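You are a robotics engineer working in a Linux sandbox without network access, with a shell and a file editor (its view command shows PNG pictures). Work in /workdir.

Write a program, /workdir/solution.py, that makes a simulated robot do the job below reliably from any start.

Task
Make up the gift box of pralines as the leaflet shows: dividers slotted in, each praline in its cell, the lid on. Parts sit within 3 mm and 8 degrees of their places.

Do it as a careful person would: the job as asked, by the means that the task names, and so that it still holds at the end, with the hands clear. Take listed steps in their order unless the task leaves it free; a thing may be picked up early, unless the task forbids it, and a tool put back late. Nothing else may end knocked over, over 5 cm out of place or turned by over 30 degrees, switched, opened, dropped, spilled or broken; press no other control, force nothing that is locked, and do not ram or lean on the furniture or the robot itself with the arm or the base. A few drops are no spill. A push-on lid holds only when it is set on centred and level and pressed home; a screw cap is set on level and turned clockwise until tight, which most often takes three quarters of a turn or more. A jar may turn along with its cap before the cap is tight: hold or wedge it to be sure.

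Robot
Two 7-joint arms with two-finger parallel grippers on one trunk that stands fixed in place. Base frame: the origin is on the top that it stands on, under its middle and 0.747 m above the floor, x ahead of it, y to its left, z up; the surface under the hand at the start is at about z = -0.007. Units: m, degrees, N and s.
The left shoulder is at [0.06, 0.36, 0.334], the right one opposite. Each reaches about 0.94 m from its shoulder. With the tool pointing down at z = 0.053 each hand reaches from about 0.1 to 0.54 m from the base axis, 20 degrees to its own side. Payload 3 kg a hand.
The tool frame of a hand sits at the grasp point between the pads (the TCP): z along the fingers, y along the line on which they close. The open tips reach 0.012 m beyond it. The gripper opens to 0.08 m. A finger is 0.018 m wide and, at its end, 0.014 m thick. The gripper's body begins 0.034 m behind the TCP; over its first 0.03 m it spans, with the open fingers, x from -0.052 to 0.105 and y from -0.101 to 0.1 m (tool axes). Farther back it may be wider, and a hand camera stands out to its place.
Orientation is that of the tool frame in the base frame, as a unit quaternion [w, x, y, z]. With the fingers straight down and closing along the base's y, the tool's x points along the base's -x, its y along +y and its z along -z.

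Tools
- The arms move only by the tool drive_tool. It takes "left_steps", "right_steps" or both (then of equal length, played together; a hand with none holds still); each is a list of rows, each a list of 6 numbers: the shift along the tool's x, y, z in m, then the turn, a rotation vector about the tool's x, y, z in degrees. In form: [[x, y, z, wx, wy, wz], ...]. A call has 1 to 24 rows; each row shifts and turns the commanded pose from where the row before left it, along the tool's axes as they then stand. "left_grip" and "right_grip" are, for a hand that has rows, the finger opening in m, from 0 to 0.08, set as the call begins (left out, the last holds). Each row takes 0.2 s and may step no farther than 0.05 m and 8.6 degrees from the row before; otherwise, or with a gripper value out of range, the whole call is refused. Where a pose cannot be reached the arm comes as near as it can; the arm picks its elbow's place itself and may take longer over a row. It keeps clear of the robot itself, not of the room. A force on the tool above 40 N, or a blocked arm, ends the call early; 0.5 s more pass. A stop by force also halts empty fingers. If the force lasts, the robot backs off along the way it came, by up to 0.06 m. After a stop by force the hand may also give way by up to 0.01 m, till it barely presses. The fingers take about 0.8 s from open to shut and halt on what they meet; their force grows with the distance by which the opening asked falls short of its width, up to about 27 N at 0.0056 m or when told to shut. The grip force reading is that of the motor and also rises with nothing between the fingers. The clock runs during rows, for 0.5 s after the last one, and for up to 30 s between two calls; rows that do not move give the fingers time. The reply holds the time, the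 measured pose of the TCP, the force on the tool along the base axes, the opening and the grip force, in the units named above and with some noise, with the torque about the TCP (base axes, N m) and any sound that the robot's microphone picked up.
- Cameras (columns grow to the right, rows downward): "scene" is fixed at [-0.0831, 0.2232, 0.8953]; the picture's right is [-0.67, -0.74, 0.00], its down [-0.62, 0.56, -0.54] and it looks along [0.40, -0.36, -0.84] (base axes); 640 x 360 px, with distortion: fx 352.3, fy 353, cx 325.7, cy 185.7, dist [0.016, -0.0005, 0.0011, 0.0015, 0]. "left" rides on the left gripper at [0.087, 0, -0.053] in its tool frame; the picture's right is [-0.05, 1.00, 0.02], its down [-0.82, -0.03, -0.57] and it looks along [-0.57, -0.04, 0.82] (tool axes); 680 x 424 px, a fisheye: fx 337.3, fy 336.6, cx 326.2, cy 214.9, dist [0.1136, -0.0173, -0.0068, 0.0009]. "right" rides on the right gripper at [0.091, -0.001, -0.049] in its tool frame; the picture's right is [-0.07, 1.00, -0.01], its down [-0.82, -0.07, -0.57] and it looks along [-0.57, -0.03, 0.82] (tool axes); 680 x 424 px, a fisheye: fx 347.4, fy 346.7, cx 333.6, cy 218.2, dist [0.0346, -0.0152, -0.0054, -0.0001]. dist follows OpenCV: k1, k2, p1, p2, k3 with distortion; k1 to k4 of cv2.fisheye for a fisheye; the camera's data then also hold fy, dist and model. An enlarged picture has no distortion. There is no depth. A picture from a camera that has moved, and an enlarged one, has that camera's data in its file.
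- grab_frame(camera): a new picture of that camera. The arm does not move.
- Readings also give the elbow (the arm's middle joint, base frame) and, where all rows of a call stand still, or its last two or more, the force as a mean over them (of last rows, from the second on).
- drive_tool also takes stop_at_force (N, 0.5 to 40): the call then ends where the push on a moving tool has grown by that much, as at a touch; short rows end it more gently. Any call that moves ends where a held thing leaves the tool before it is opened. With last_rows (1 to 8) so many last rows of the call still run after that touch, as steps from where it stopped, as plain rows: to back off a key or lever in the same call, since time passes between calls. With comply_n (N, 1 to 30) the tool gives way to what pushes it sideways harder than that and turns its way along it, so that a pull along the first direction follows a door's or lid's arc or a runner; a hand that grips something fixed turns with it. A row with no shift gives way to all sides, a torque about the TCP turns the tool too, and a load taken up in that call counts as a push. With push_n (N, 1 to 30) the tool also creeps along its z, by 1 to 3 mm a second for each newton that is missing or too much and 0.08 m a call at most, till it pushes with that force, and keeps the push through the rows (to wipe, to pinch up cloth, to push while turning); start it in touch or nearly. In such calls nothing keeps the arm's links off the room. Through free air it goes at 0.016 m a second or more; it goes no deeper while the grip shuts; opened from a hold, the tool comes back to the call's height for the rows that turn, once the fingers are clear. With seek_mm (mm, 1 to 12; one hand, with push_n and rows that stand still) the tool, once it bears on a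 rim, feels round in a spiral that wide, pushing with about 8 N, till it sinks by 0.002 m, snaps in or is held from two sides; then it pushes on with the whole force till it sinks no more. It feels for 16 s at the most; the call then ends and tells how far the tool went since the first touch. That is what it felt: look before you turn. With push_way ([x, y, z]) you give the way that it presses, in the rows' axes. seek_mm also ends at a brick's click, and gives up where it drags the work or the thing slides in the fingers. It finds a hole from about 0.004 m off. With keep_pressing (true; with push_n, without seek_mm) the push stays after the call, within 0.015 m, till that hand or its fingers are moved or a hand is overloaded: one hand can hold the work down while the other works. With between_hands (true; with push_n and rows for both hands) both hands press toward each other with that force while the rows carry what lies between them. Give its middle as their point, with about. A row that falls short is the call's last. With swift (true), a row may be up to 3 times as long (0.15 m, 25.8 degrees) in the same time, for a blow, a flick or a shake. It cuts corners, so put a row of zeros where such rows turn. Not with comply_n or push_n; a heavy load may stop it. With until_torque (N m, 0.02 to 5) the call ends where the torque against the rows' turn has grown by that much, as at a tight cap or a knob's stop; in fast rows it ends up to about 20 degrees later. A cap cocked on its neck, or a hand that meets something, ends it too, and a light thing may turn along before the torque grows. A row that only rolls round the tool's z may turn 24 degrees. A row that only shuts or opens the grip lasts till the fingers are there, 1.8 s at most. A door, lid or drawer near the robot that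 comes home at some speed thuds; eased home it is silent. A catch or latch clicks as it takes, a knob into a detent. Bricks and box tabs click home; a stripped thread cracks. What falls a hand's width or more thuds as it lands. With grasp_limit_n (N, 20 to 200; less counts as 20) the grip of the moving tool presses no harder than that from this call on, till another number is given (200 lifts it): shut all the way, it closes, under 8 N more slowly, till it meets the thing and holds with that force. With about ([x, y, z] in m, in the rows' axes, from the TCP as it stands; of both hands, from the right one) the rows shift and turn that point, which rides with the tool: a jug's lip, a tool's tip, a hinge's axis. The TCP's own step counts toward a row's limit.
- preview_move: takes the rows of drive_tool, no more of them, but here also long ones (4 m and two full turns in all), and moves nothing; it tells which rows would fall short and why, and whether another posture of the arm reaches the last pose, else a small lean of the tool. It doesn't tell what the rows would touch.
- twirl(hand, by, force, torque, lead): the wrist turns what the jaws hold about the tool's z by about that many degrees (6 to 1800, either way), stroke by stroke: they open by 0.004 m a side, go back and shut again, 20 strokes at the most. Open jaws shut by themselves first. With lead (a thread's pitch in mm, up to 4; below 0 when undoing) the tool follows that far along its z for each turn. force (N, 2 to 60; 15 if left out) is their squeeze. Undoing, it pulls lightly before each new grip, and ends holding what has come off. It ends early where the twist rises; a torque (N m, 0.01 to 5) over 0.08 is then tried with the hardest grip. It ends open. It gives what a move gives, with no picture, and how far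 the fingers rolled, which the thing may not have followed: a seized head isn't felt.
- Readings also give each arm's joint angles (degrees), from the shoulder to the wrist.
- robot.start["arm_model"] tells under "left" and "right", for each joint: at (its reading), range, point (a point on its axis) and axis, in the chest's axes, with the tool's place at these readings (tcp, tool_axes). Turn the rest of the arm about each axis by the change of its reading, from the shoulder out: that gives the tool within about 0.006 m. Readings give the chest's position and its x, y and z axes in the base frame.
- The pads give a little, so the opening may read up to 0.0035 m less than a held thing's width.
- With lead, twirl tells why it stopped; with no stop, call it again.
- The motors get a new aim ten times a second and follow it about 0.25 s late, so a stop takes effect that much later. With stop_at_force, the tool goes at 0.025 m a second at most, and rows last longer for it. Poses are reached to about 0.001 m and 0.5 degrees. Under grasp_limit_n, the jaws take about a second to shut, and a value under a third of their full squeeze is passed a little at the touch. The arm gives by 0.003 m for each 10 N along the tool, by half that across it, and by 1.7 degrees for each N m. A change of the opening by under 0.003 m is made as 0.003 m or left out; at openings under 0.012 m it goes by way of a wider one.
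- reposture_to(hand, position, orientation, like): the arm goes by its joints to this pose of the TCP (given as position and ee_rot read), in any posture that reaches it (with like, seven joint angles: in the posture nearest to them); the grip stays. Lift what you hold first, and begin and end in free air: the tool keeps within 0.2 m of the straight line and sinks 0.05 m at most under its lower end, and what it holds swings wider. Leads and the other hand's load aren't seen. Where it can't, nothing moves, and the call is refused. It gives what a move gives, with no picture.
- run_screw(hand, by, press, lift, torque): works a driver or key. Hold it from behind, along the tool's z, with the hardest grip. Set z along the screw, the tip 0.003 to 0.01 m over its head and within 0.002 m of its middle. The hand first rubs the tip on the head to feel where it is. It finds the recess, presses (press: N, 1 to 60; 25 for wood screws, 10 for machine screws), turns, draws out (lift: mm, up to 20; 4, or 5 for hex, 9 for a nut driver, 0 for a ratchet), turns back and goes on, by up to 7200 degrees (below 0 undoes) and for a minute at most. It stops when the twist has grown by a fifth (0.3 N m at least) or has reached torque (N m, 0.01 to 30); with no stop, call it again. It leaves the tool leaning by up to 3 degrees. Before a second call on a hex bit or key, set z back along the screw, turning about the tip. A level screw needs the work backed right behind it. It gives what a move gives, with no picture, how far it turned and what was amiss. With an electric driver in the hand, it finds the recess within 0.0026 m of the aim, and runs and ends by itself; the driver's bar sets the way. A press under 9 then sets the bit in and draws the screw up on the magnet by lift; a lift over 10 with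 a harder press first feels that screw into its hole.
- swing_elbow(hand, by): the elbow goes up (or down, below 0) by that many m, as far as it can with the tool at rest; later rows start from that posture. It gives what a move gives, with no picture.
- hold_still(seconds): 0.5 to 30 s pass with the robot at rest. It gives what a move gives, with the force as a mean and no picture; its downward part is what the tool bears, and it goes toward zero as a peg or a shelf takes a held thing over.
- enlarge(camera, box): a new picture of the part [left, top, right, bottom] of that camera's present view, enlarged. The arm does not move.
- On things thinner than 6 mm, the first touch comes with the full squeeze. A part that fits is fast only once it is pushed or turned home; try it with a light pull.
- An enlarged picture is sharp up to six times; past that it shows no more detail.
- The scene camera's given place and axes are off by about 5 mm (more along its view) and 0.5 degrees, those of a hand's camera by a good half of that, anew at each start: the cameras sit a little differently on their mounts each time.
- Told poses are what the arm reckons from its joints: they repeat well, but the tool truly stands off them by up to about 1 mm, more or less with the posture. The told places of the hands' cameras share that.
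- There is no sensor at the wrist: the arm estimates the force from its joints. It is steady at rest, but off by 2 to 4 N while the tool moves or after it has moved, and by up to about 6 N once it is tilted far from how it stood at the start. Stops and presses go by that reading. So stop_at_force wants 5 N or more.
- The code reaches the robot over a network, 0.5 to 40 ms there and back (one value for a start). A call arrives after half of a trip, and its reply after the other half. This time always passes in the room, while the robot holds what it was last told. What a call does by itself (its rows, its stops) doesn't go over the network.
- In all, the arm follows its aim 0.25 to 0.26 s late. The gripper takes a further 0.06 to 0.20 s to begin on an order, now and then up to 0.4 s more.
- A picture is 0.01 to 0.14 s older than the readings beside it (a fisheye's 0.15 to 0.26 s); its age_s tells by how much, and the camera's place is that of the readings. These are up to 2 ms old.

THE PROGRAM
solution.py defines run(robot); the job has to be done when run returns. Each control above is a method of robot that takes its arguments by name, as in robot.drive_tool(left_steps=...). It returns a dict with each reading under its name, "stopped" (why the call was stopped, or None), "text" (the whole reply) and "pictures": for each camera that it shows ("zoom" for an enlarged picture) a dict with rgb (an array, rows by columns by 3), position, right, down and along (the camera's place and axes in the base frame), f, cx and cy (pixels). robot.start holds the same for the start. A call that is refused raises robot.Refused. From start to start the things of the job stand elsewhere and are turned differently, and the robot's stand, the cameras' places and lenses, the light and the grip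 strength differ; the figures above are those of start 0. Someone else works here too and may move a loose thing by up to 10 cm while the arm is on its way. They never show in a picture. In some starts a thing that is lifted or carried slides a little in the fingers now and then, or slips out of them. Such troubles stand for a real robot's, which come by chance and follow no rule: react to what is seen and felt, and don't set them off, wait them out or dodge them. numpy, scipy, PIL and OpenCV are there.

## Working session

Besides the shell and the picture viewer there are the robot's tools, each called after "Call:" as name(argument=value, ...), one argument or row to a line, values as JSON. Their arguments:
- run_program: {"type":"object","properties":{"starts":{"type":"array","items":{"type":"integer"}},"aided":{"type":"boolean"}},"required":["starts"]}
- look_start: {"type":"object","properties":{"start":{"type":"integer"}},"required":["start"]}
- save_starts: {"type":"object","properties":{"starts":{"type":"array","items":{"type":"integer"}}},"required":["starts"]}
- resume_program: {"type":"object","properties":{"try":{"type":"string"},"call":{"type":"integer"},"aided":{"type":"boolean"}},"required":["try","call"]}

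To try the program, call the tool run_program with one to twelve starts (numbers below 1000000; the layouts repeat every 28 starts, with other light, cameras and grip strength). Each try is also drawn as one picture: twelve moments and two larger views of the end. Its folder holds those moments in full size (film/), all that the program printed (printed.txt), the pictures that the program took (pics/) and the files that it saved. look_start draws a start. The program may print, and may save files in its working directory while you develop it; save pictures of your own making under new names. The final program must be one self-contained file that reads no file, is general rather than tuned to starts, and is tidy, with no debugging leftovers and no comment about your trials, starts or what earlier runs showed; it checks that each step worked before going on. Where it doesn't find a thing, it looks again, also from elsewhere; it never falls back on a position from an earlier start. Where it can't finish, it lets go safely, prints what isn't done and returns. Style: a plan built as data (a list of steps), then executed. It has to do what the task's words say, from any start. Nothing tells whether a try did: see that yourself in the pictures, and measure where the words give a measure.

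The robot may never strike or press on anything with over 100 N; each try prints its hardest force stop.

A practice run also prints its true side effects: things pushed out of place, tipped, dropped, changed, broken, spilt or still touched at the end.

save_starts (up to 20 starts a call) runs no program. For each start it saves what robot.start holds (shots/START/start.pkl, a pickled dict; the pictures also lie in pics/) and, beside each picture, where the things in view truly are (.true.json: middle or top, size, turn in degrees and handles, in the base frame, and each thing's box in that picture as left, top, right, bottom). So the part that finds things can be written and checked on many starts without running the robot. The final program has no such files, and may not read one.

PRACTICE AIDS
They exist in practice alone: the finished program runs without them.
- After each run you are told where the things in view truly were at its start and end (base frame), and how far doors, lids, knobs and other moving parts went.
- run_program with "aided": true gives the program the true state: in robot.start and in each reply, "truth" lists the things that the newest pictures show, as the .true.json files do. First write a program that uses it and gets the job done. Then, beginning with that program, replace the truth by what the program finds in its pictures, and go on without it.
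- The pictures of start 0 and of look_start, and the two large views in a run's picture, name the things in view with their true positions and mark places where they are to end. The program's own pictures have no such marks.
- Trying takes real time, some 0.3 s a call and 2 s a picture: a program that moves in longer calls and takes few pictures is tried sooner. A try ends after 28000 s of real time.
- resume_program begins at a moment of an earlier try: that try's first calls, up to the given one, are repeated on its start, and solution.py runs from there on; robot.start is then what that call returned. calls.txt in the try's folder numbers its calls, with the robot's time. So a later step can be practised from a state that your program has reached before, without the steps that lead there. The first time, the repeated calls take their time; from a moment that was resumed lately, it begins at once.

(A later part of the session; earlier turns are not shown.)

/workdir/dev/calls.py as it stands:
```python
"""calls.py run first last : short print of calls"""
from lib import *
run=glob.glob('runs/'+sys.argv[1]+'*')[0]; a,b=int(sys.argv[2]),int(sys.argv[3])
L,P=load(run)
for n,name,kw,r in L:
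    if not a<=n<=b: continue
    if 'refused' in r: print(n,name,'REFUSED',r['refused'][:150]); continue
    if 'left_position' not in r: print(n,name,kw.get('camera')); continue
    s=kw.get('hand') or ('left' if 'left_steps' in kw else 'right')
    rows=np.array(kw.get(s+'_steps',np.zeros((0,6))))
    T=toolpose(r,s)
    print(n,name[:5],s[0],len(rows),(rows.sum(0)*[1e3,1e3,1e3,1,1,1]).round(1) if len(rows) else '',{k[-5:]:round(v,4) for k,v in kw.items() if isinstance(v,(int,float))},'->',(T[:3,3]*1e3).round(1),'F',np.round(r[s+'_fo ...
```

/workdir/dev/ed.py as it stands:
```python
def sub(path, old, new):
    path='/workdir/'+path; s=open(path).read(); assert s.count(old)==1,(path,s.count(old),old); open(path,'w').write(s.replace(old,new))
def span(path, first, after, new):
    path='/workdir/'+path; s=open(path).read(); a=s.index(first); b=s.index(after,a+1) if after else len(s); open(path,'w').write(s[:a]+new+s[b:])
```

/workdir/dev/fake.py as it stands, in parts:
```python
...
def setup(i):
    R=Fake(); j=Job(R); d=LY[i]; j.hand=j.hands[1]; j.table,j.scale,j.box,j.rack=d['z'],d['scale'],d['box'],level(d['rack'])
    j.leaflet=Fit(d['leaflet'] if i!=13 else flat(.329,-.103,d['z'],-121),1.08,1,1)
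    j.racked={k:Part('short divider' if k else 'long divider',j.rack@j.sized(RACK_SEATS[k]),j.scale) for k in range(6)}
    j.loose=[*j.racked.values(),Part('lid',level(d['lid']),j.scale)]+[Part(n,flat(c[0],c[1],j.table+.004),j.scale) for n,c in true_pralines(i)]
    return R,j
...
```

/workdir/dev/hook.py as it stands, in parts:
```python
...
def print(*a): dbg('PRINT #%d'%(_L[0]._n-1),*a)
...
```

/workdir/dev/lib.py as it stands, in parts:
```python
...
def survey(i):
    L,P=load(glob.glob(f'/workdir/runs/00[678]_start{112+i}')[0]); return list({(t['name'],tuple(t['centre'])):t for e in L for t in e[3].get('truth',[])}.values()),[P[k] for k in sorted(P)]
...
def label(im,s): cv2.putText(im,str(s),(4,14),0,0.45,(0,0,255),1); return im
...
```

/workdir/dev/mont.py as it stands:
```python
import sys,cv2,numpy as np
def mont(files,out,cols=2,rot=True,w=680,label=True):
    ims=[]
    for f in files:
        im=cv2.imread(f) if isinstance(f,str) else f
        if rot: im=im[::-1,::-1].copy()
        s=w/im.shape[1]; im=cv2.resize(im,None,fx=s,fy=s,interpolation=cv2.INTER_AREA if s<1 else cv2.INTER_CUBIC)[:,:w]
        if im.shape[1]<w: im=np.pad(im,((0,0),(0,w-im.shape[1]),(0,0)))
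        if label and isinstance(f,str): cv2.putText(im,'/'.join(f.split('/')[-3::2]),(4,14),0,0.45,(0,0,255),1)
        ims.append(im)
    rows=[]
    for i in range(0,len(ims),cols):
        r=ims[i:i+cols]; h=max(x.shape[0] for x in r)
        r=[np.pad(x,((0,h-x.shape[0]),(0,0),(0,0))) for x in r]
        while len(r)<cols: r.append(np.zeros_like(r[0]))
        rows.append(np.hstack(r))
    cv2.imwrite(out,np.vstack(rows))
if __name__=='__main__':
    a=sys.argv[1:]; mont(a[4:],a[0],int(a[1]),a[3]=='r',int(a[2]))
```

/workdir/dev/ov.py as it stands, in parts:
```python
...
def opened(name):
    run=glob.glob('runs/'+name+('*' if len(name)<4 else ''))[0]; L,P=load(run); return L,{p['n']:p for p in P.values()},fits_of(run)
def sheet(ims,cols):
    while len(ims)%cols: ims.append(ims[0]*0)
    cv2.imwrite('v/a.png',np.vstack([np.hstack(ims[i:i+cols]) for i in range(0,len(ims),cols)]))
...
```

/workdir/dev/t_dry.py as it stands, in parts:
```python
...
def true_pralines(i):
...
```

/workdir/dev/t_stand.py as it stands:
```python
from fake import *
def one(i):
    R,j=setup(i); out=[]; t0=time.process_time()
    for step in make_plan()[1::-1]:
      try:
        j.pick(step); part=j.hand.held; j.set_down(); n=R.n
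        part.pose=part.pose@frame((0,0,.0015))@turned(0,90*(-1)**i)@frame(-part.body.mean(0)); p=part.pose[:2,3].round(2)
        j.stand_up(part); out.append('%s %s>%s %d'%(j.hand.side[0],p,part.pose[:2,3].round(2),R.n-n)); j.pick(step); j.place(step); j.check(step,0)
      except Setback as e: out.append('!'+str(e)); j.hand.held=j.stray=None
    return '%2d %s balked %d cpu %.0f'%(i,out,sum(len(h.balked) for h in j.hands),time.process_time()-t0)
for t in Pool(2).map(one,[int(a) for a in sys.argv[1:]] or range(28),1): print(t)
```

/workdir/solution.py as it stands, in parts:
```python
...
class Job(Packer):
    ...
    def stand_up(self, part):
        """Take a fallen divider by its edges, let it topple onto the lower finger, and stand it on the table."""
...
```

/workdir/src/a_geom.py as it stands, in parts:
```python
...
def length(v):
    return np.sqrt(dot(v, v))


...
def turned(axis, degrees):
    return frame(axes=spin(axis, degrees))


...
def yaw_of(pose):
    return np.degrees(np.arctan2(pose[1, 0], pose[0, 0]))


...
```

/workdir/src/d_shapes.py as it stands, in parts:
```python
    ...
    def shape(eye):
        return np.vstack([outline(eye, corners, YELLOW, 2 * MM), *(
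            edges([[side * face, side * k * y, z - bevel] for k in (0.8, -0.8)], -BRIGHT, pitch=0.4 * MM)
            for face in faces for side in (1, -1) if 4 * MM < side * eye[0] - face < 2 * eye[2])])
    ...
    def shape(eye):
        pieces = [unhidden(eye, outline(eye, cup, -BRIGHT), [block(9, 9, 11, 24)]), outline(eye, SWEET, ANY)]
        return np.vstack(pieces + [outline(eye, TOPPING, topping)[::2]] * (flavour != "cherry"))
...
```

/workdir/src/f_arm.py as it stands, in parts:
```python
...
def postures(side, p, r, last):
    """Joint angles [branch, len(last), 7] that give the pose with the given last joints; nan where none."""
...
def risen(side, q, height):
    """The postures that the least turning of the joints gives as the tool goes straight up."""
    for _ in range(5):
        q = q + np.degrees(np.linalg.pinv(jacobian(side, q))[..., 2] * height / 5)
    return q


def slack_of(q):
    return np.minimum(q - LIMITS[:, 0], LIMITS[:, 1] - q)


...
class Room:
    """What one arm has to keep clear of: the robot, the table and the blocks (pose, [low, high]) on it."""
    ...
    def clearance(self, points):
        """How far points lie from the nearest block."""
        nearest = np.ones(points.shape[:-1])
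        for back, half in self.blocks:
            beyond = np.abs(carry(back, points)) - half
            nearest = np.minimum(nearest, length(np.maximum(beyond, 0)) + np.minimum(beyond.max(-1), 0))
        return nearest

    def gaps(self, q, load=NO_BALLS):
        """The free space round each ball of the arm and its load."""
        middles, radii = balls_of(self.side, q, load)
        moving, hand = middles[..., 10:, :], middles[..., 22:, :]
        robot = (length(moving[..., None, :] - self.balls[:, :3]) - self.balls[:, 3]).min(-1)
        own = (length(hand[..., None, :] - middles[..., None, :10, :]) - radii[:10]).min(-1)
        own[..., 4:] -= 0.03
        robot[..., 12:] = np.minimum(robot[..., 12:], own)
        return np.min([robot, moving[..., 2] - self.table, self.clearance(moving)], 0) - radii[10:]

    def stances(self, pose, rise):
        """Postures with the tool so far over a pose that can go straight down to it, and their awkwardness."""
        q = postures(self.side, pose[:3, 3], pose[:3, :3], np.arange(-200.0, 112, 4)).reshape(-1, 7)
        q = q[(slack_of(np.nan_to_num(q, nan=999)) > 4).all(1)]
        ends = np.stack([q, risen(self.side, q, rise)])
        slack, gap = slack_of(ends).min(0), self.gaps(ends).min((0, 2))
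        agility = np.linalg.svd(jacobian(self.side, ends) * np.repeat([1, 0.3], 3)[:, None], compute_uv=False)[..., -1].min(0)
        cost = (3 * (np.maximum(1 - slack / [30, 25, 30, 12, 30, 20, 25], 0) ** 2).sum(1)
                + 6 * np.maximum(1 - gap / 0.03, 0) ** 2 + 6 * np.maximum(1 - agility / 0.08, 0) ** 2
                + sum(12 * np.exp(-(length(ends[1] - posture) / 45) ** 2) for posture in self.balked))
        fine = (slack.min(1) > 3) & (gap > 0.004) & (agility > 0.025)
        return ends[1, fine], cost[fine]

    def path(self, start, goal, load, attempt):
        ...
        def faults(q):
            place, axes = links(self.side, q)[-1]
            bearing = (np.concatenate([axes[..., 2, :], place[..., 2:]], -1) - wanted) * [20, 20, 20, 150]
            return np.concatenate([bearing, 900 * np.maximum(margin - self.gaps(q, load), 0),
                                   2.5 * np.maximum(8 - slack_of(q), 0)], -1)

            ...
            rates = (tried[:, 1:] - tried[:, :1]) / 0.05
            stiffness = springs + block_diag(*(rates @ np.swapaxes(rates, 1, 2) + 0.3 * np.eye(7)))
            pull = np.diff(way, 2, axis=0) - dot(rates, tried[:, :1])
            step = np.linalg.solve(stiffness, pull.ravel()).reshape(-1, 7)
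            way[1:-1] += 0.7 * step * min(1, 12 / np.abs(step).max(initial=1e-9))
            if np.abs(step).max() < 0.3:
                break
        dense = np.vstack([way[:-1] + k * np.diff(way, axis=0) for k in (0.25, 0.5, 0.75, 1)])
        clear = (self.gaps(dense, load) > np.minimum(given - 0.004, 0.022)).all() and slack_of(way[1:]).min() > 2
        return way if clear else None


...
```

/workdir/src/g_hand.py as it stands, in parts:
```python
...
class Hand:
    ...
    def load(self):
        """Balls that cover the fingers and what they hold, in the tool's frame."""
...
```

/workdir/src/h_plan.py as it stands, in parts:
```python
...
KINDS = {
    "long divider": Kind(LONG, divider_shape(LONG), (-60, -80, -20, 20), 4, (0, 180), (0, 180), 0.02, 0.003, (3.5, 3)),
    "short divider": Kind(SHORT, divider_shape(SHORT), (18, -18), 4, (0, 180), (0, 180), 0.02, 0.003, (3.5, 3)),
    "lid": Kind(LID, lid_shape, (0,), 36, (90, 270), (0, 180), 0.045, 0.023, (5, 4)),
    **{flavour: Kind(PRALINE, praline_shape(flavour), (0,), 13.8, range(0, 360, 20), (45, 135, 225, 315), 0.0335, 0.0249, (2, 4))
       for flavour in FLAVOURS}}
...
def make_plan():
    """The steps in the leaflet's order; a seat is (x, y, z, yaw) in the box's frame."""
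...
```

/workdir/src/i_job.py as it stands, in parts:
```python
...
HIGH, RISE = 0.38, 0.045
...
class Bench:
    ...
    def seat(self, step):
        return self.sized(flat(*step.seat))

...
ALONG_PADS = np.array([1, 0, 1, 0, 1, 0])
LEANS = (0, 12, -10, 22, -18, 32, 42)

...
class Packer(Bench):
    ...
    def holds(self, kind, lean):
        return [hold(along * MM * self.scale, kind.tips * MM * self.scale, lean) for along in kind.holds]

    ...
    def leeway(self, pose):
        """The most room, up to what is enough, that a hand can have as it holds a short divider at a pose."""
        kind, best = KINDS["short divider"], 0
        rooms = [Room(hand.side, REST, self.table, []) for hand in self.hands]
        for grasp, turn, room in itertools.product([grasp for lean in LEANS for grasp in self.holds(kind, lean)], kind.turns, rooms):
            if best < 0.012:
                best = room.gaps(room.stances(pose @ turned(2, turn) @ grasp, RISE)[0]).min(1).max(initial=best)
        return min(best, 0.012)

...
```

```bash
cat /tmp/bash_jobs.1000/1ef27b6396f5/stdout | sed 's/ calls.*//' | head -c 3500
```

```text
 0 lll32lr12l12r-10r12r-18rrr32r-10r22rr-18rr-10l-10 |  balked 1
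 1 ll12ll12l12l22ll32ll22r-10l-18ll-18r22ll22ll-10 |  balked 0
 2 l-10ll12ll12l42llllll22l-10l32ll12ll22l |  balked 0
 3 rrrr12r22r42r12r22rr22r12r-10r12r12l-10rr22r22l | {'rack'} balked 0
 4 ll22l22l22l22l22l-10!and reaches both a white a!ll22ll12ll22l-10l-18ll32l |  balked 0
 5 rrlrr12r22rrl-10rrrr-10rrrrll | {'rack'} balked 0
 6 rl22rrr22r32r22r32rl32r22r12r22r42l32r12l-10l-18l |  balked 0
 7 rrrrrr12r12rlrrr12r12rrr32r12r22r |  balked 0
 8 r-10l-10l22l32l22l32rr-10rlr-10rr12r-10r32r-10r32r-18!right hand does not get ov! |  balked 4
 9 rrrr-10r12l22llllll-10lr32ll-18l-10l-18l |  balked 0
10 ll22l12l22l12l22lr-10lr22l-18l22l-10r-18r22l-10ll-18l |  balked 0
11 llll22l22l32ll12lr-10rlrr-10r12rrll |  balked 0
12 rrrrr12l12llrl-10llrr12rr22l!and reaches both a milk an!l |  balked 0
13 l-10l22ll12ll12ll32l-10r32r-10l12l32l42l42l42l32l-18r | {'box'} balked 0
14 rr-10ll12l12l22l12l22l-10l32rrrr-10llr12rl12 |  balked 0
15 l-10l12l42l22l-10l-10r22l-18l-10l-10rr12r-10r-18ll42rr22l12 |  balked 0
16 rrrrr12r12r12rr22rr12r12rrrr22rr22l |  balked 0
17 rrr12r-10r-18l-10rr12rlrr12rrrr22rrl |  balked 0
18 r-10!right hand did not get to !r12lr22r22r12l12lrlr12r-10r22r-18lr-10!and reaches both a milk an!l |  balked 1
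19 rrr12l12l32l-18rr12lr22r22r32ll12rr32rl-18l |  balked 0
20 rr-18r12r-18r22l-10rr22rrrrrr-10l-10rrrl |  balked 0
21 rlrr12r12r22r12l-18rr22rrr12r42r22r22lr-18l | {'rack'} balked 0
22 ll12r42rr-10r22r32r12r42r32r12r42r22r12r12r42r-10r32l-10 |  balked 0
23 r12r12rrr12r22rrrr12rrrrrrlrr | {'rack'} balked 0
24 rl-10rrr12r-18rr22rr22r-10r22rr12r22rr12rr |  balked 0
25 rrr12r-10l22l22lr12rr12rl12rr12lrll22l-10 |  balked 1
26 rrrrr12l22rr22rr22r12l22r12r32r12r22rr12r |  balked 0
27 llrrl12lrr12r12r12rr22l-10r-10lr12l-10l22l |  balked 0
 3 ['r [ 0.43 -0.21]>[ 0.42 -0.18] 22', 'l [0.36 0.43]>[0.39 0.42] 25'] balked 1 cpu 14
13 ['!no hand reaches both a short divider and its place', '!the right hand does not get over the place'] balked 1 cpu 17
16 ['r [ 0.51 -0.05]>[0.33 0.03] 21', 'r [ 0.31 -0.03]>[ 0.51 -0.06] 25'] balked 1 cpu 12
```

```bash
cd /workdir; cat > dev/x.py <<'E'
from fake import *
for i,nm in ((4,'white'),(12,'milk'),(18,'milk')):
    R,j=setup(i); print(i,'box',j.box[:2,3].round(3),round(yaw_of(j.box)),len(j.loose),[p.pose[:2,3].round(3) for p in j.loose if p.name==nm],'leaf',j.leaflet.pose[:2,3].round(2),round(yaw_of(j.leaflet.pose)))
    k=KINDS[nm]
    for h in j.hands:
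        room=j.room(h)
        print('  ',h.side,'seats',[round(min(room.stances(j.box@j.seat(s)@turned(2,t)@j.holds(k,l)[0],RISE)[1].min(initial=99) for t in k.seat_turns for l in LEANS),1) for s in make_plan() if s.name==nm],
          'parts',[round(min(room.stances(p.pose@turned(2,t)@j.holds(k,l)[0],RISE)[1].min(initial=99) for t in k.turns for l in LEANS),1) for p in j.loose if p.name==nm])
E
python dev/x.py | head -c 2500
```

```text
4 box [0.279 0.125] -122 19 [array([ 0.149, -0.143]), array([ 0.138, -0.26 ])] leaf [ 0.49 -0.1 ] -90
   left seats [np.float64(0.0), np.float64(0.0)] parts [np.float64(0.0), np.float64(99.0)]
   right seats [np.float64(0.0), np.float64(0.0)] parts [np.float64(0.2), np.float64(99.0)]
12 box [0.276 0.016] 21 18 [array([ 0.368, -0.249])] leaf [ 0.52 -0.09] -88
   left seats [np.float64(0.0), np.float64(0.0)] parts [np.float64(0.0)]
   right seats [np.float64(0.0), np.float64(0.0)] parts [np.float64(0.0)]
18 box [ 0.181 -0.101] -2 18 [array([ 0.465, -0.364])] leaf [ 0.55 -0.23] -86
   left seats [np.float64(0.7), np.float64(0.0)] parts [np.float64(0.0)]
   right seats [np.float64(2.0), np.float64(0.0)] parts [np.float64(0.0)]
```

```bash
cd /workdir; cat > dev/x.py <<'E'
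from fake import *
T,P=survey(4)
print(sorted({(t['name'][:5],*np.round(t['centre'][:2],3).tolist()) for t in T if t['name'].endswith(' praline')}))
for i in range(28):
    d=sorted((round(length(np.subtract(c[:2],(.055,-.36))),3),round(length(np.array(c[:2])),3)) for n,c in true_pralines(i)); 
    if d[0][0]<.19 or min(x[1] for x in d)<.19: print(i,d[0][0],min(x[1] for x in d),end='; ')
cv2.imwrite('v/a.png',cv2.imread('shots/4/pics/000_scene.png'))
E
python dev/x.py | head -c 2500
```

```text
[('cherr', 0.219, -0.154), ('cherr', 0.237, -0.298), ('dark ', 0.195, -0.192), ('dark ', 0.311, -0.113), ('milk ', 0.185, -0.25), ('orang', 0.272, -0.173), ('pista', 0.282, -0.228), ('white', 0.138, -0.26), ('white', 0.149, -0.143)]
1 0.185 0.179; 2 0.168 0.194; 4 0.13 0.207; 6 0.167 0.395; 10 0.144 0.184; 13 0.146 0.12; 14 0.185 0.319; 15 0.17 0.178; 19 0.171 0.364; 21 0.165 0.389; 22 0.162 0.486; 26 0.177 0.401; 27 0.175 0.3; 
```

View /workdir/v/a.png

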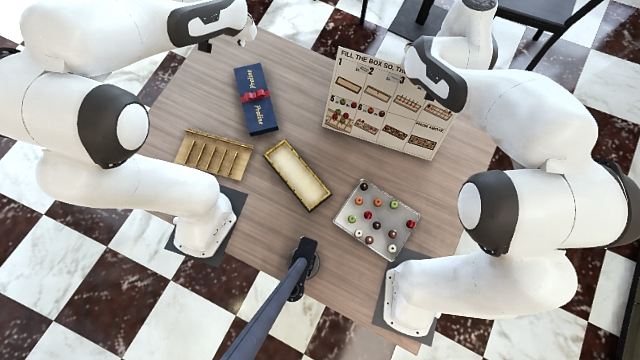

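```bash
cd /workdir; cat > dev/x.py <<'E'
from fake import *
R,j=setup(4); k=KINDS['white']; p=[p for p in j.loose if p.name=='white'][1]
for h in j.hands:
    room=j.room(h); out=[]
    for l in (*LEANS,52,-28):
      best=(-1,)
      for t in range(0,360,10):
        T=p.pose@turned(2,t)@j.holds(k,l)[0]
        q=postures(h.side,T[:3,3],T[:3,:3],np.arange(-200.,112,2)).reshape(-1,7); q=q[(slack_of(np.nan_to_num(q,nan=999))>4).all(1)]
        if not len(q): continue
        e=np.stack([q,risen(h.side,q,RISE)]); ok=slack_of(e).min((0,2))>3; g=room.gaps(e).min(0); m=np.where(ok,g.min(1),-1); a=m.argmax()
        if m[a]>best[0]: best=(m[a],t,g[a].argmin(),q[a].round())
      print(h.side,l,'%.3f'%best[0],*best[1:])
E
python dev/x.py | head -c 2500
```

```text
left 0 -0.109 200 15 [-71. -45. 153. 107.  33.  36. -98.]
left 12 -0.060 30 15 [ 77.  40.   5. 111.  19.  26.  94.]
left -10 -0.065 230 15 [ 99.  41. -16. 111.  40.  27. -78.]
left 22 -0.026 100 15 [  90.   39.   -3.  121.   26.   -3. -198.]
left -18 -0.032 240 12 [ 74.  39.  10. 117.  26.  12. -64.]
left 32 -0.011 100 22 [  63.   43.   13.  108. -119.    4.  -72.]
left 42 -0.004 100 22 [-142.  -51. -139.  113. -142.   23.  -66.]
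left 52 0.006 10 20 [ 16.  84.  64. 100. -26.  48.  86.]
left -28 0.005 210 18 [ 11.  89.  70. 108. -76.  48. -40.]
right 0 -1.000
right 12 -0.028 100 30 [  82.   19.   -4.  166.  153.   -7. -174.]
right -10 -0.030 280 22 [ 83.  18.  -3. 168. 148.  -5.  12.]
right 22 -0.019 100 30 [ -64.  -35.  126.  163. -132.  -20.   94.]
right -18 -0.002 200 20 [  41.   24.  -11.  161. -150.  -15.  -20.]
right 32 -0.025 350 22 [   6.   34.    7.  154. -159.  -23. -178.]
right 42 -0.003 10 18 [-46. -59. 112. 168.  78.  89. -34.]
right 52 0.006 10 20 [ 86.  25. -43. 165.  46.  60. -18.]
right -28 -0.014 280 22 [ 82.  31.  -1. 155. 158. -22.   4.]
```

```bash
cd /workdir/dev; python - <<'E'
from ed import *
sub('src/f_arm.py','''        """The free space round each ball of the arm and its load."""''','''        """The free space round each ball of the arm and its load: to the robot [..., 0, :] and to things [..., 1, :]."""''')
sub('src/f_arm.py','''        return np.min([robot, moving[..., 2] - self.table, self.clearance(moving)], 0) - radii[10:]''','''        return np.stack([robot, np.minimum(moving[..., 2] - self.table, self.clearance(moving))], -2) - radii[10:]''')
sub('src/f_arm.py','''self.gaps(ends).min((0, 2))''','''self.gaps(ends).min((0, 3))''')
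sub('src/f_arm.py','''                + 6 * np.maximum(1 - gap / 0.03, 0) ** 2 + 6 * np.maximum(1 - agility / 0.08, 0) ** 2
''','''                + 6 * np.maximum(1 - gap.min(1) / 0.03, 0) ** 2 + 1000 * np.maximum(0.006 - gap[:, 0], 0)
                + 6 * np.maximum(1 - agility / 0.08, 0) ** 2
''')
sub('src/f_arm.py','''(gap > 0.004) &''','''(gap > [-0.015, 0.004]).all(1) &''')
sub('src/f_arm.py','''            return np.concatenate([bearing, 900 * np.maximum(margin - self.gaps(q, load), 0),
                                   2.5 * np.maximum(8 - slack_of(q), 0)], -1)''','''            crowding = np.maximum(margin - self.gaps(q, load), 0).reshape(*q.shape[:-1], -1)
            return np.concatenate([bearing, 900 * crowding, 2.5 * np.maximum(8 - slack_of(q), 0)], -1)''')
sub('src/i_job.py','''RISE)[0]).min(1).max(initial=best)''','''RISE)[0]).min((1, 2)).max(initial=best)''')
sub('src/i_job.py','''-18, 32, 42)''','''-18, 32, 42, -26, 50)''')
sub('src/h_plan.py','''range(0, 360, 20)''','''range(0, 360, 10)''')
E
cd /workdir; cat > dev/x.py <<'E'
from fake import *
import lib
old=Room.path
def path(s,start,goal,load,attempt):
    w=old(s,start,goal,load,attempt)
    if w is None and attempt==5: pickle.dump((s.side,s.table,s.balls,s.blocks,start,goal,load),open('dev/noway.pkl','ab')); print('noway',s.side,start.round(),goal.round())
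    return w
Room.path=path
om=Hand.move
def move(s,*g,**k):
    q=s.posture
    try: om(s,*g,**k)
    except Setback: print('short',q.round(),s.posture.round(),len(g)); raise
Hand.move=move
for t in Pool(2).map(one,[4,8,18,0,25,13],1): print(t)
E
rm -f dev/noway.pkl; python dev/x.py | head -c 2500
```

```text
short [  65.   20.   -2.  159. -116.   -1.   91.] [ 70.  99. 146. 174. 139. -33.  -7.] 1
noway left [ -33.   54.   64.  145. -102.   27. -148.] [-24.  24.  32. 135.  -6.  25. -81.]
noway right [  38.   65.   28.   59.  -42.   58. -108.] [  15.   37.   57.  134.  -69.   29. -134.]
noway right [  38.   65.   28.   59.  -42.   58. -108.] [  -3.   72.   79.  133.  -94.   62. -130.]
noway right [  38.   65.   28.   59.  -42.   58. -108.] [  51.   21.   23.  138.  -34.   12. -156.]
noway right [  38.   65.   28.   59.  -42.   58. -108.] [-148.  -26. -140.  136.  -52.   18. -143.]
noway left [ 23.  28.   8. 121.  11.  26. -71.] [ 91.  24. -16. 132.  13.  16.   5.]
 4 ll22l22l22l22l22l-10r50rl22ll12ll22l-10l-18ll-26l |  balked 0 calls 496 cpu 50
 8 r-10l-10l22l32l22l32rr-10rlr-10rr12r-10r32r-10r32r-18!right hand does not get ov! |  balked 4 calls 504 cpu 55
18 r-10!right hand did not get to !r12lr22r22ll12lrlr12r-10r22r-18lr-10!and reaches both a milk an!l |  balked 1 calls 518 cpu 40
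 0 lll32lr12l12r-10r12r-18rr12r12r12r22rl-26l-18r-10l-10 |  balked 1 calls 579 cpu 41
25 rrr12r-10l22l22lr12rr12rl12rr12lrll22l-10 |  balked 1 calls 545 cpu 47
13 l-10l22ll12ll12ll32l-10r32r-10l12l-26l-26r32l-26r-18l22r | {'box'} balked 0 calls 560 cpu 77
```

```bash
cd /workdir; cat > dev/y.py <<'E'
from lib import *
import inspect,lib
C=[]
with open('dev/noway.pkl','rb') as f:
    while True:
        try: C.append(pickle.load(f))
        except EOFError: break
src=open('src/f_arm.py').read().replace('return way if clear else None','v=(self.gaps(dense, load) - np.minimum(given - 0.004, 0.022)); k=np.unravel_index(v.argmin(),v.shape); return "%d/%d k%d b%d %.0f g%.0f s%.0f"%(k[0]%count,count,k[1],k[2],v.min()*1e3,given[k[1:]]*1e3,slack_of(way[1:]).min())')
exec(src)
for side,table,balls,blocks,start,goal,load in C:
    r=Room.__new__(Room); r.side,r.table,r.balls,r.blocks=side,table,balls,blocks
    print(side,[r.path(start,goal,load,a) for a in (0,1,3,5)])
E
python dev/y.py | head -c 2500
```

```text
right ['11/12 k0 b47 -4 g24 s36', '13/14 k0 b47 -7 g24 s36', '5/18 k0 b24 -123 g99 s40', '21/22 k0 b47 -8 g24 s40']
right ['12/13 k0 b47 -6 g26 s27', '14/15 k0 b47 -4 g26 s27', '4/19 k0 b26 -114 g119 s16', '3/23 k1 b35 -26 g26 s27']
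right ['11/12 k0 b47 -6 g23 s36', '13/14 k0 b47 -5 g23 s36', '4/18 k0 b23 -128 g97 s6', '21/22 k0 b47 -6 g23 s36']
right ['36/40 k0 b15 -100 g37 s12', '36/40 k0 b15 -99 g37 s12', '37/40 k0 b12 -118 g43 s16', '35/40 k0 b14 -150 g54 s8']
left ['5/12 k1 b36 -1 g18 s42', '4/14 k1 b36 -22 g18 s42', '9/18 k0 b12 -126 g28 s30', '21/22 k0 b12 -5 g28 s42']
left ['10/13 k1 b22 -16 g45 s22', '12/15 k1 b22 -19 g45 s24', '18/19 k1 b22 -53 g45 s34', '3/23 k1 b33 -7 g32 s37']
```

```bash
cd /workdir/dev; python - <<'E'
from ed import *
sub('src/f_arm.py','''        clear = (self.gaps(dense, load) > np.minimum(given - 0.004, 0.022)).all() and slack_of(way[1:]).min() > 2
        return way if clear else None''','''        least = np.minimum(given - [[0.01], [0.004]], [[0.013], [0.022]])
        return way if (self.gaps(dense, load) > least).all() and slack_of(way[1:]).min() > 2 else None''')
E
cd /workdir
sh mk.sh; cat dev/probe_stand.py >> solution.py; python dev/t_stand.py 9 1 | head -c 600; python dev/replay.py 026_start9 | tail -5; tail -3 /tmp/replay/dbg.txt | cut -c1-200
```

```text
 9 ['r [ 0.43 -0.45]>[ 0.39 -0.45] 22', 'r [ 0.43 -0.21]>[ 0.39 -0.45] 24'] balked 0 cpu 7
 1 ['l [0.3  0.05]>[ 0.39 -0.  ] 20', 'l [0.27 0.07]>[ 0.42 -0.15] 23'] balked 0 cpu 8
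diverged at call 40 of 609: reposture_to
#29 find_lid  cpu 9
   #31 good? find_lid p [534.9 322.4  -6. ] yaw 5.12 tilt [0.11 0.01] s 1.0109 score 0.85 share 0.94
#32 find_pralines  cpu 10
```

Call:
run_program(
  starts=[1,9],
  aided=true,
)

```text
start 1: the program ran to its end; ended at 89 s after 88 calls; force stops 0; side effects: pb short0 is still touched; picture: runs/030_start1/film.png
truly, at the start (base frame, m): long praline box middle [0.322, 0.211, 0.007], turned -14.0 degrees; long gold divider middle [0.369, 0.438, 0.013], turned -117.0 degrees; short gold divider middle [0.341, 0.537, 0.013], turned -117.0 degrees; short gold divider middle [0.323, 0.504, 0.013], turned -117.0 degrees; short gold divider middle [0.306, 0.47, 0.013], turned -117.0 degrees; short gold divider middle [0.289, 0.437, 0.013], turned -117.0 degrees; short gold divider middle [0.272, 0.403, 0.013], turned -117.0 degrees; dark praline middle [0.156, -0.102, 0.016], turned 83.0 degrees; white praline middle [0.134, -0.193, 0.016], turned 57.0 degrees; cherry praline middle [0.295, -0.208, 0.016], turned -122.0 degrees; pistachio praline middle [0.161, -0.164, 0.016], turned -88.0 degrees; milk praline middle [0.208, -0.147, 0.016], turned -120.0 degrees; orange praline middle [0.296, -0.073, 0.016], turned 118.0 degrees; dark praline middle [0.199, -0.191, 0.016], turned -96.0 degrees; white praline middle [0.241, -0.098, 0.016], turned 61.0 degrees; cherry praline middle [0.236, -0.039, 0.016], turned 101.0 degrees
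truly, at the end (base frame, m): long praline box middle [0.322, 0.211, 0.007], turned -14.0 degrees; long gold divider middle [0.369, 0.438, 0.013], turned -117.0 degrees; short gold divider middle [0.419, 0.012, 0.0], turned 94.0 degrees; short gold divider middle [0.323, 0.504, 0.013], turned -117.0 degrees; short gold divider middle [0.306, 0.47, 0.013], turned -117.0 degrees; short gold divider middle [0.289, 0.437, 0.013], turned -117.0 degrees; short gold divider middle [0.272, 0.403, 0.013], turned -117.0 degrees; dark praline middle [0.156, -0.102, 0.016], turned 83.0 degrees; white praline middle [0.134, -0.193, 0.016], turned 57.0 degrees; cherry praline middle [0.295, -0.208, 0.016], turned -122.0 degrees; pistachio praline middle [0.161, -0.164, 0.016], turned -88.0 degrees; milk praline middle [0.208, -0.147, 0.016], turned -120.0 degrees; orange praline middle [0.296, -0.073, 0.016], turned 118.0 degrees; dark praline middle [0.199, -0.191, 0.016], turned -96.0 degrees; white praline middle [0.241, -0.098, 0.016], turned 61.0 degrees; cherry praline middle [0.236, -0.039, 0.016], turned 101.0 degrees
END: Setback('the fingers missed the short divider')

start 9: the program ran to its end; ended at 113 s after 105 calls; force stops 0; side effects: pb short4 is still touched; picture: runs/030_start9/film.png
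truly, at the start (base frame, m): long praline box middle [0.282, 0.018, 0.002], turned -170.0 degrees; long gold divider middle [0.328, 0.24, 0.007], turned -84.0 degrees; short gold divider middle [0.249, 0.31, 0.007], turned -84.0 degrees; short gold divider middle [0.253, 0.272, 0.007], turned -84.0 degrees; short gold divider middle [0.256, 0.233, 0.007], turned -84.0 degrees; short gold divider middle [0.26, 0.195, 0.007], turned -84.0 degrees; short gold divider middle [0.264, 0.157, 0.007], turned -84.0 degrees; dark praline middle [0.234, -0.144, 0.01], turned 165.0 degrees; white praline middle [0.344, -0.272, 0.01], turned 165.0 degrees; cherry praline middle [0.245, -0.328, 0.01], turned -41.0 degrees; pistachio praline middle [0.343, -0.324, 0.01], turned -162.0 degrees; milk praline middle [0.288, -0.32, 0.01], turned 61.0 degrees; orange praline middle [0.242, -0.277, 0.01], turned 104.0 degrees; dark praline middle [0.335, -0.147, 0.01], turned 96.0 degrees; white praline middle [0.283, -0.256, 0.01], turned 32.0 degrees; cherry praline middle [0.321, -0.231, 0.01], turned 16.0 degrees
truly, at the end (base frame, m): long praline box middle [0.282, 0.018, 0.002], turned -170.0 degrees; long gold divider middle [0.328, 0.24, 0.007], turned -84.0 degrees; short gold divider middle [0.249, 0.31, 0.007], turned -84.0 degrees; short gold divider middle [0.253, 0.272, 0.007], turned -84.0 degrees; short gold divider middle [0.256, 0.233, 0.007], turned -84.0 degrees; short gold divider middle [0.26, 0.195, 0.007], turned -84.0 degrees; short gold divider middle [0.399, -0.448, -0.006], turned -171.0 degrees; dark praline middle [0.234, -0.144, 0.01], turned 165.0 degrees; white praline middle [0.344, -0.272, 0.01], turned 165.0 degrees; cherry praline middle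 [0.245, -0.328, 0.01], turned -41.0 degrees; pistachio praline middle [0.343, -0.324, 0.01], turned -162.0 degrees; milk praline middle [0.288, -0.32, 0.01], turned 61.0 degrees; orange praline middle [0.242, -0.277, 0.01], turned 104.0 degrees; dark praline middle [0.335, -0.147, 0.01], turned 96.0 degrees; white praline middle [0.283, -0.256, 0.01], turned 32.0 degrees; cherry praline middle [0.321, -0.231, 0.01], turned 16.0 degrees
END: Setback('the fingers missed the short divider')
```

```bash
cd /workdir; grep -h '!!' runs/030_*/dbg.txt | cut -c1-250; python dev/calls.py 030_start1 78 85 | cut -c1-200; cat dev/pics.py | head -12
```

```text
!! TRUTH {'name': 'short gold divider', 'centre': [0.419, 0.004, 0.0], 'size': [0.003, 0.085, 0.013], 'yaw': -90.0, 'tilt': 90, 'foot_top_z': [-0.001, 0.002]} -90.15521252156913
!! #79 grip 0.0210 -> 0.0211 0.1 [ 0.3755 -0.0544  0.1584]
!! #85 grip 0.0000 -> 0.0000 31.0 [0.4199 0.0041 0.0141]
!! #85 stand_up: the fingers missed the short divider
!! TRUTH {'name': 'short gold divider', 'centre': [0.398, -0.45, -0.006], 'size': [0.003, 0.087, 0.013], 'yaw': 66.0, 'tilt': 90, 'foot_top_z': [-0.007, -0.004]} 59.970510397069305
!! #94 grip 0.0210 -> 0.0214 0.1 [ 0.51   -0.4751  0.1663]
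!! #102 grip 0.0000 -> 0.0000 26.6 [ 0.399  -0.4499  0.0088]
!! #102 stand_up: the fingers missed the short divider
78 hold_ r 0  {'conds': 0.5} -> [ 397.5 -595.8  360.5] F [-0.  0. -0.] o 0.0801  
79 grab_frame left
80 repos l 0  {} -> [416.4 -28.   80.9] F [-0.  1.  0.] o 0.0211  
81 repos l 0  {} -> [425.9   9.4  61. ] F [-0.  0. -1.] o 0.0211  
82 drive l 15 [ 6.6 -5.  54.   0.  -0.1  0.1] {'force': 6} -> [418.8   3.7  14.3] F [ 0. -0.  1.] o 0.0211 stopped in row 14 (left hand): the force on the tool changed 
83 drive l 1 [0. 0. 0. 0. 0. 0.] {'_grip': 0.0} -> [420.    4.1  14.1] F [0. 0. 1.] o 0.0  
84 hold_ r 0  {'conds': 0.5} -> [ 397.5 -595.8  360.5] F [-0.  0. -0.] o 0.0801  
85 grab_frame left
"""pics.py run cols width x0 y0 x1 y1 calls... : crops of the pictures of these calls -> v/a.png"""
from lib import *
run=glob.glob('runs/'+sys.argv[1]+'*')[0]; cols,w,x0,y0,x1,y1=map(int,sys.argv[2:8])
L,P=load(run); B={p['n']:p for p in P.values()}
ims=[]
for n in map(int,sys.argv[8:]):
    p=B[max(k for k in B if k<=n)] if n>=0 else B[sorted(B)[n]]
    im=rgb(p)[...,::-1]
    if p['cam']!='scene': im=im[y0:y1,x0:x1][::-1,::-1]
    ims.append(label(cv2.resize(im,(w,w*(y1-y0)//(x1-x0)),interpolation=cv2.INTER_AREA if w<x1-x0 else cv2.INTER_CUBIC),p['n']))
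while len(ims)%cols: ims.append(ims[0]*0)
cv2.imwrite('v/a.png',np.vstack([np.hstack(ims[i:i+cols]) for i in range(0,len(ims),cols)]))
```

```bash
cd /workdir; cat > dev/x.py <<'E'
from ov import *
ims=[]
for r in ('030_start1','030_start9'):
    L,B,F=opened(r); ks=sorted(B); n=[k for k in ks if B[k]['file'].endswith('zoom.png')][-2:]
    print(r,[(k,B[k]['file'][-8:-4]) for k in ks[-12:]])
    for k in [ks[ks.index(n[0])-2]]+n:
        im=rgb(B[k])[::-1,::-1,::-1]; s=min(420/im.shape[1],280/im.shape[0]); im=cv2.resize(im,None,fx=s,fy=s,interpolation=cv2.INTER_AREA)
        c=np.zeros((280,420,3),np.uint8); c[:im.shape[0],:im.shape[1]]=im; ims.append(label(c,k))
sheet(ims,3)
E
python dev/x.py | head -c 1500
```

```text
030_start1 [(53, 'left'), (67, 'left'), (68, 'left'), (71, 'left'), (72, 'zoom'), (75, 'left'), (76, 'zoom'), (79, 'left'), (85, 'left'), (86, 'left'), (87, 'ight'), (88, 'cene')]
030_start9 [(68, 'ight'), (82, 'ight'), (83, 'ight'), (86, 'ight'), (87, 'zoom'), (90, 'ight'), (91, 'zoom'), (94, 'ight'), (102, 'ight'), (103, 'left'), (104, 'ight'), (105, 'cene')]
```

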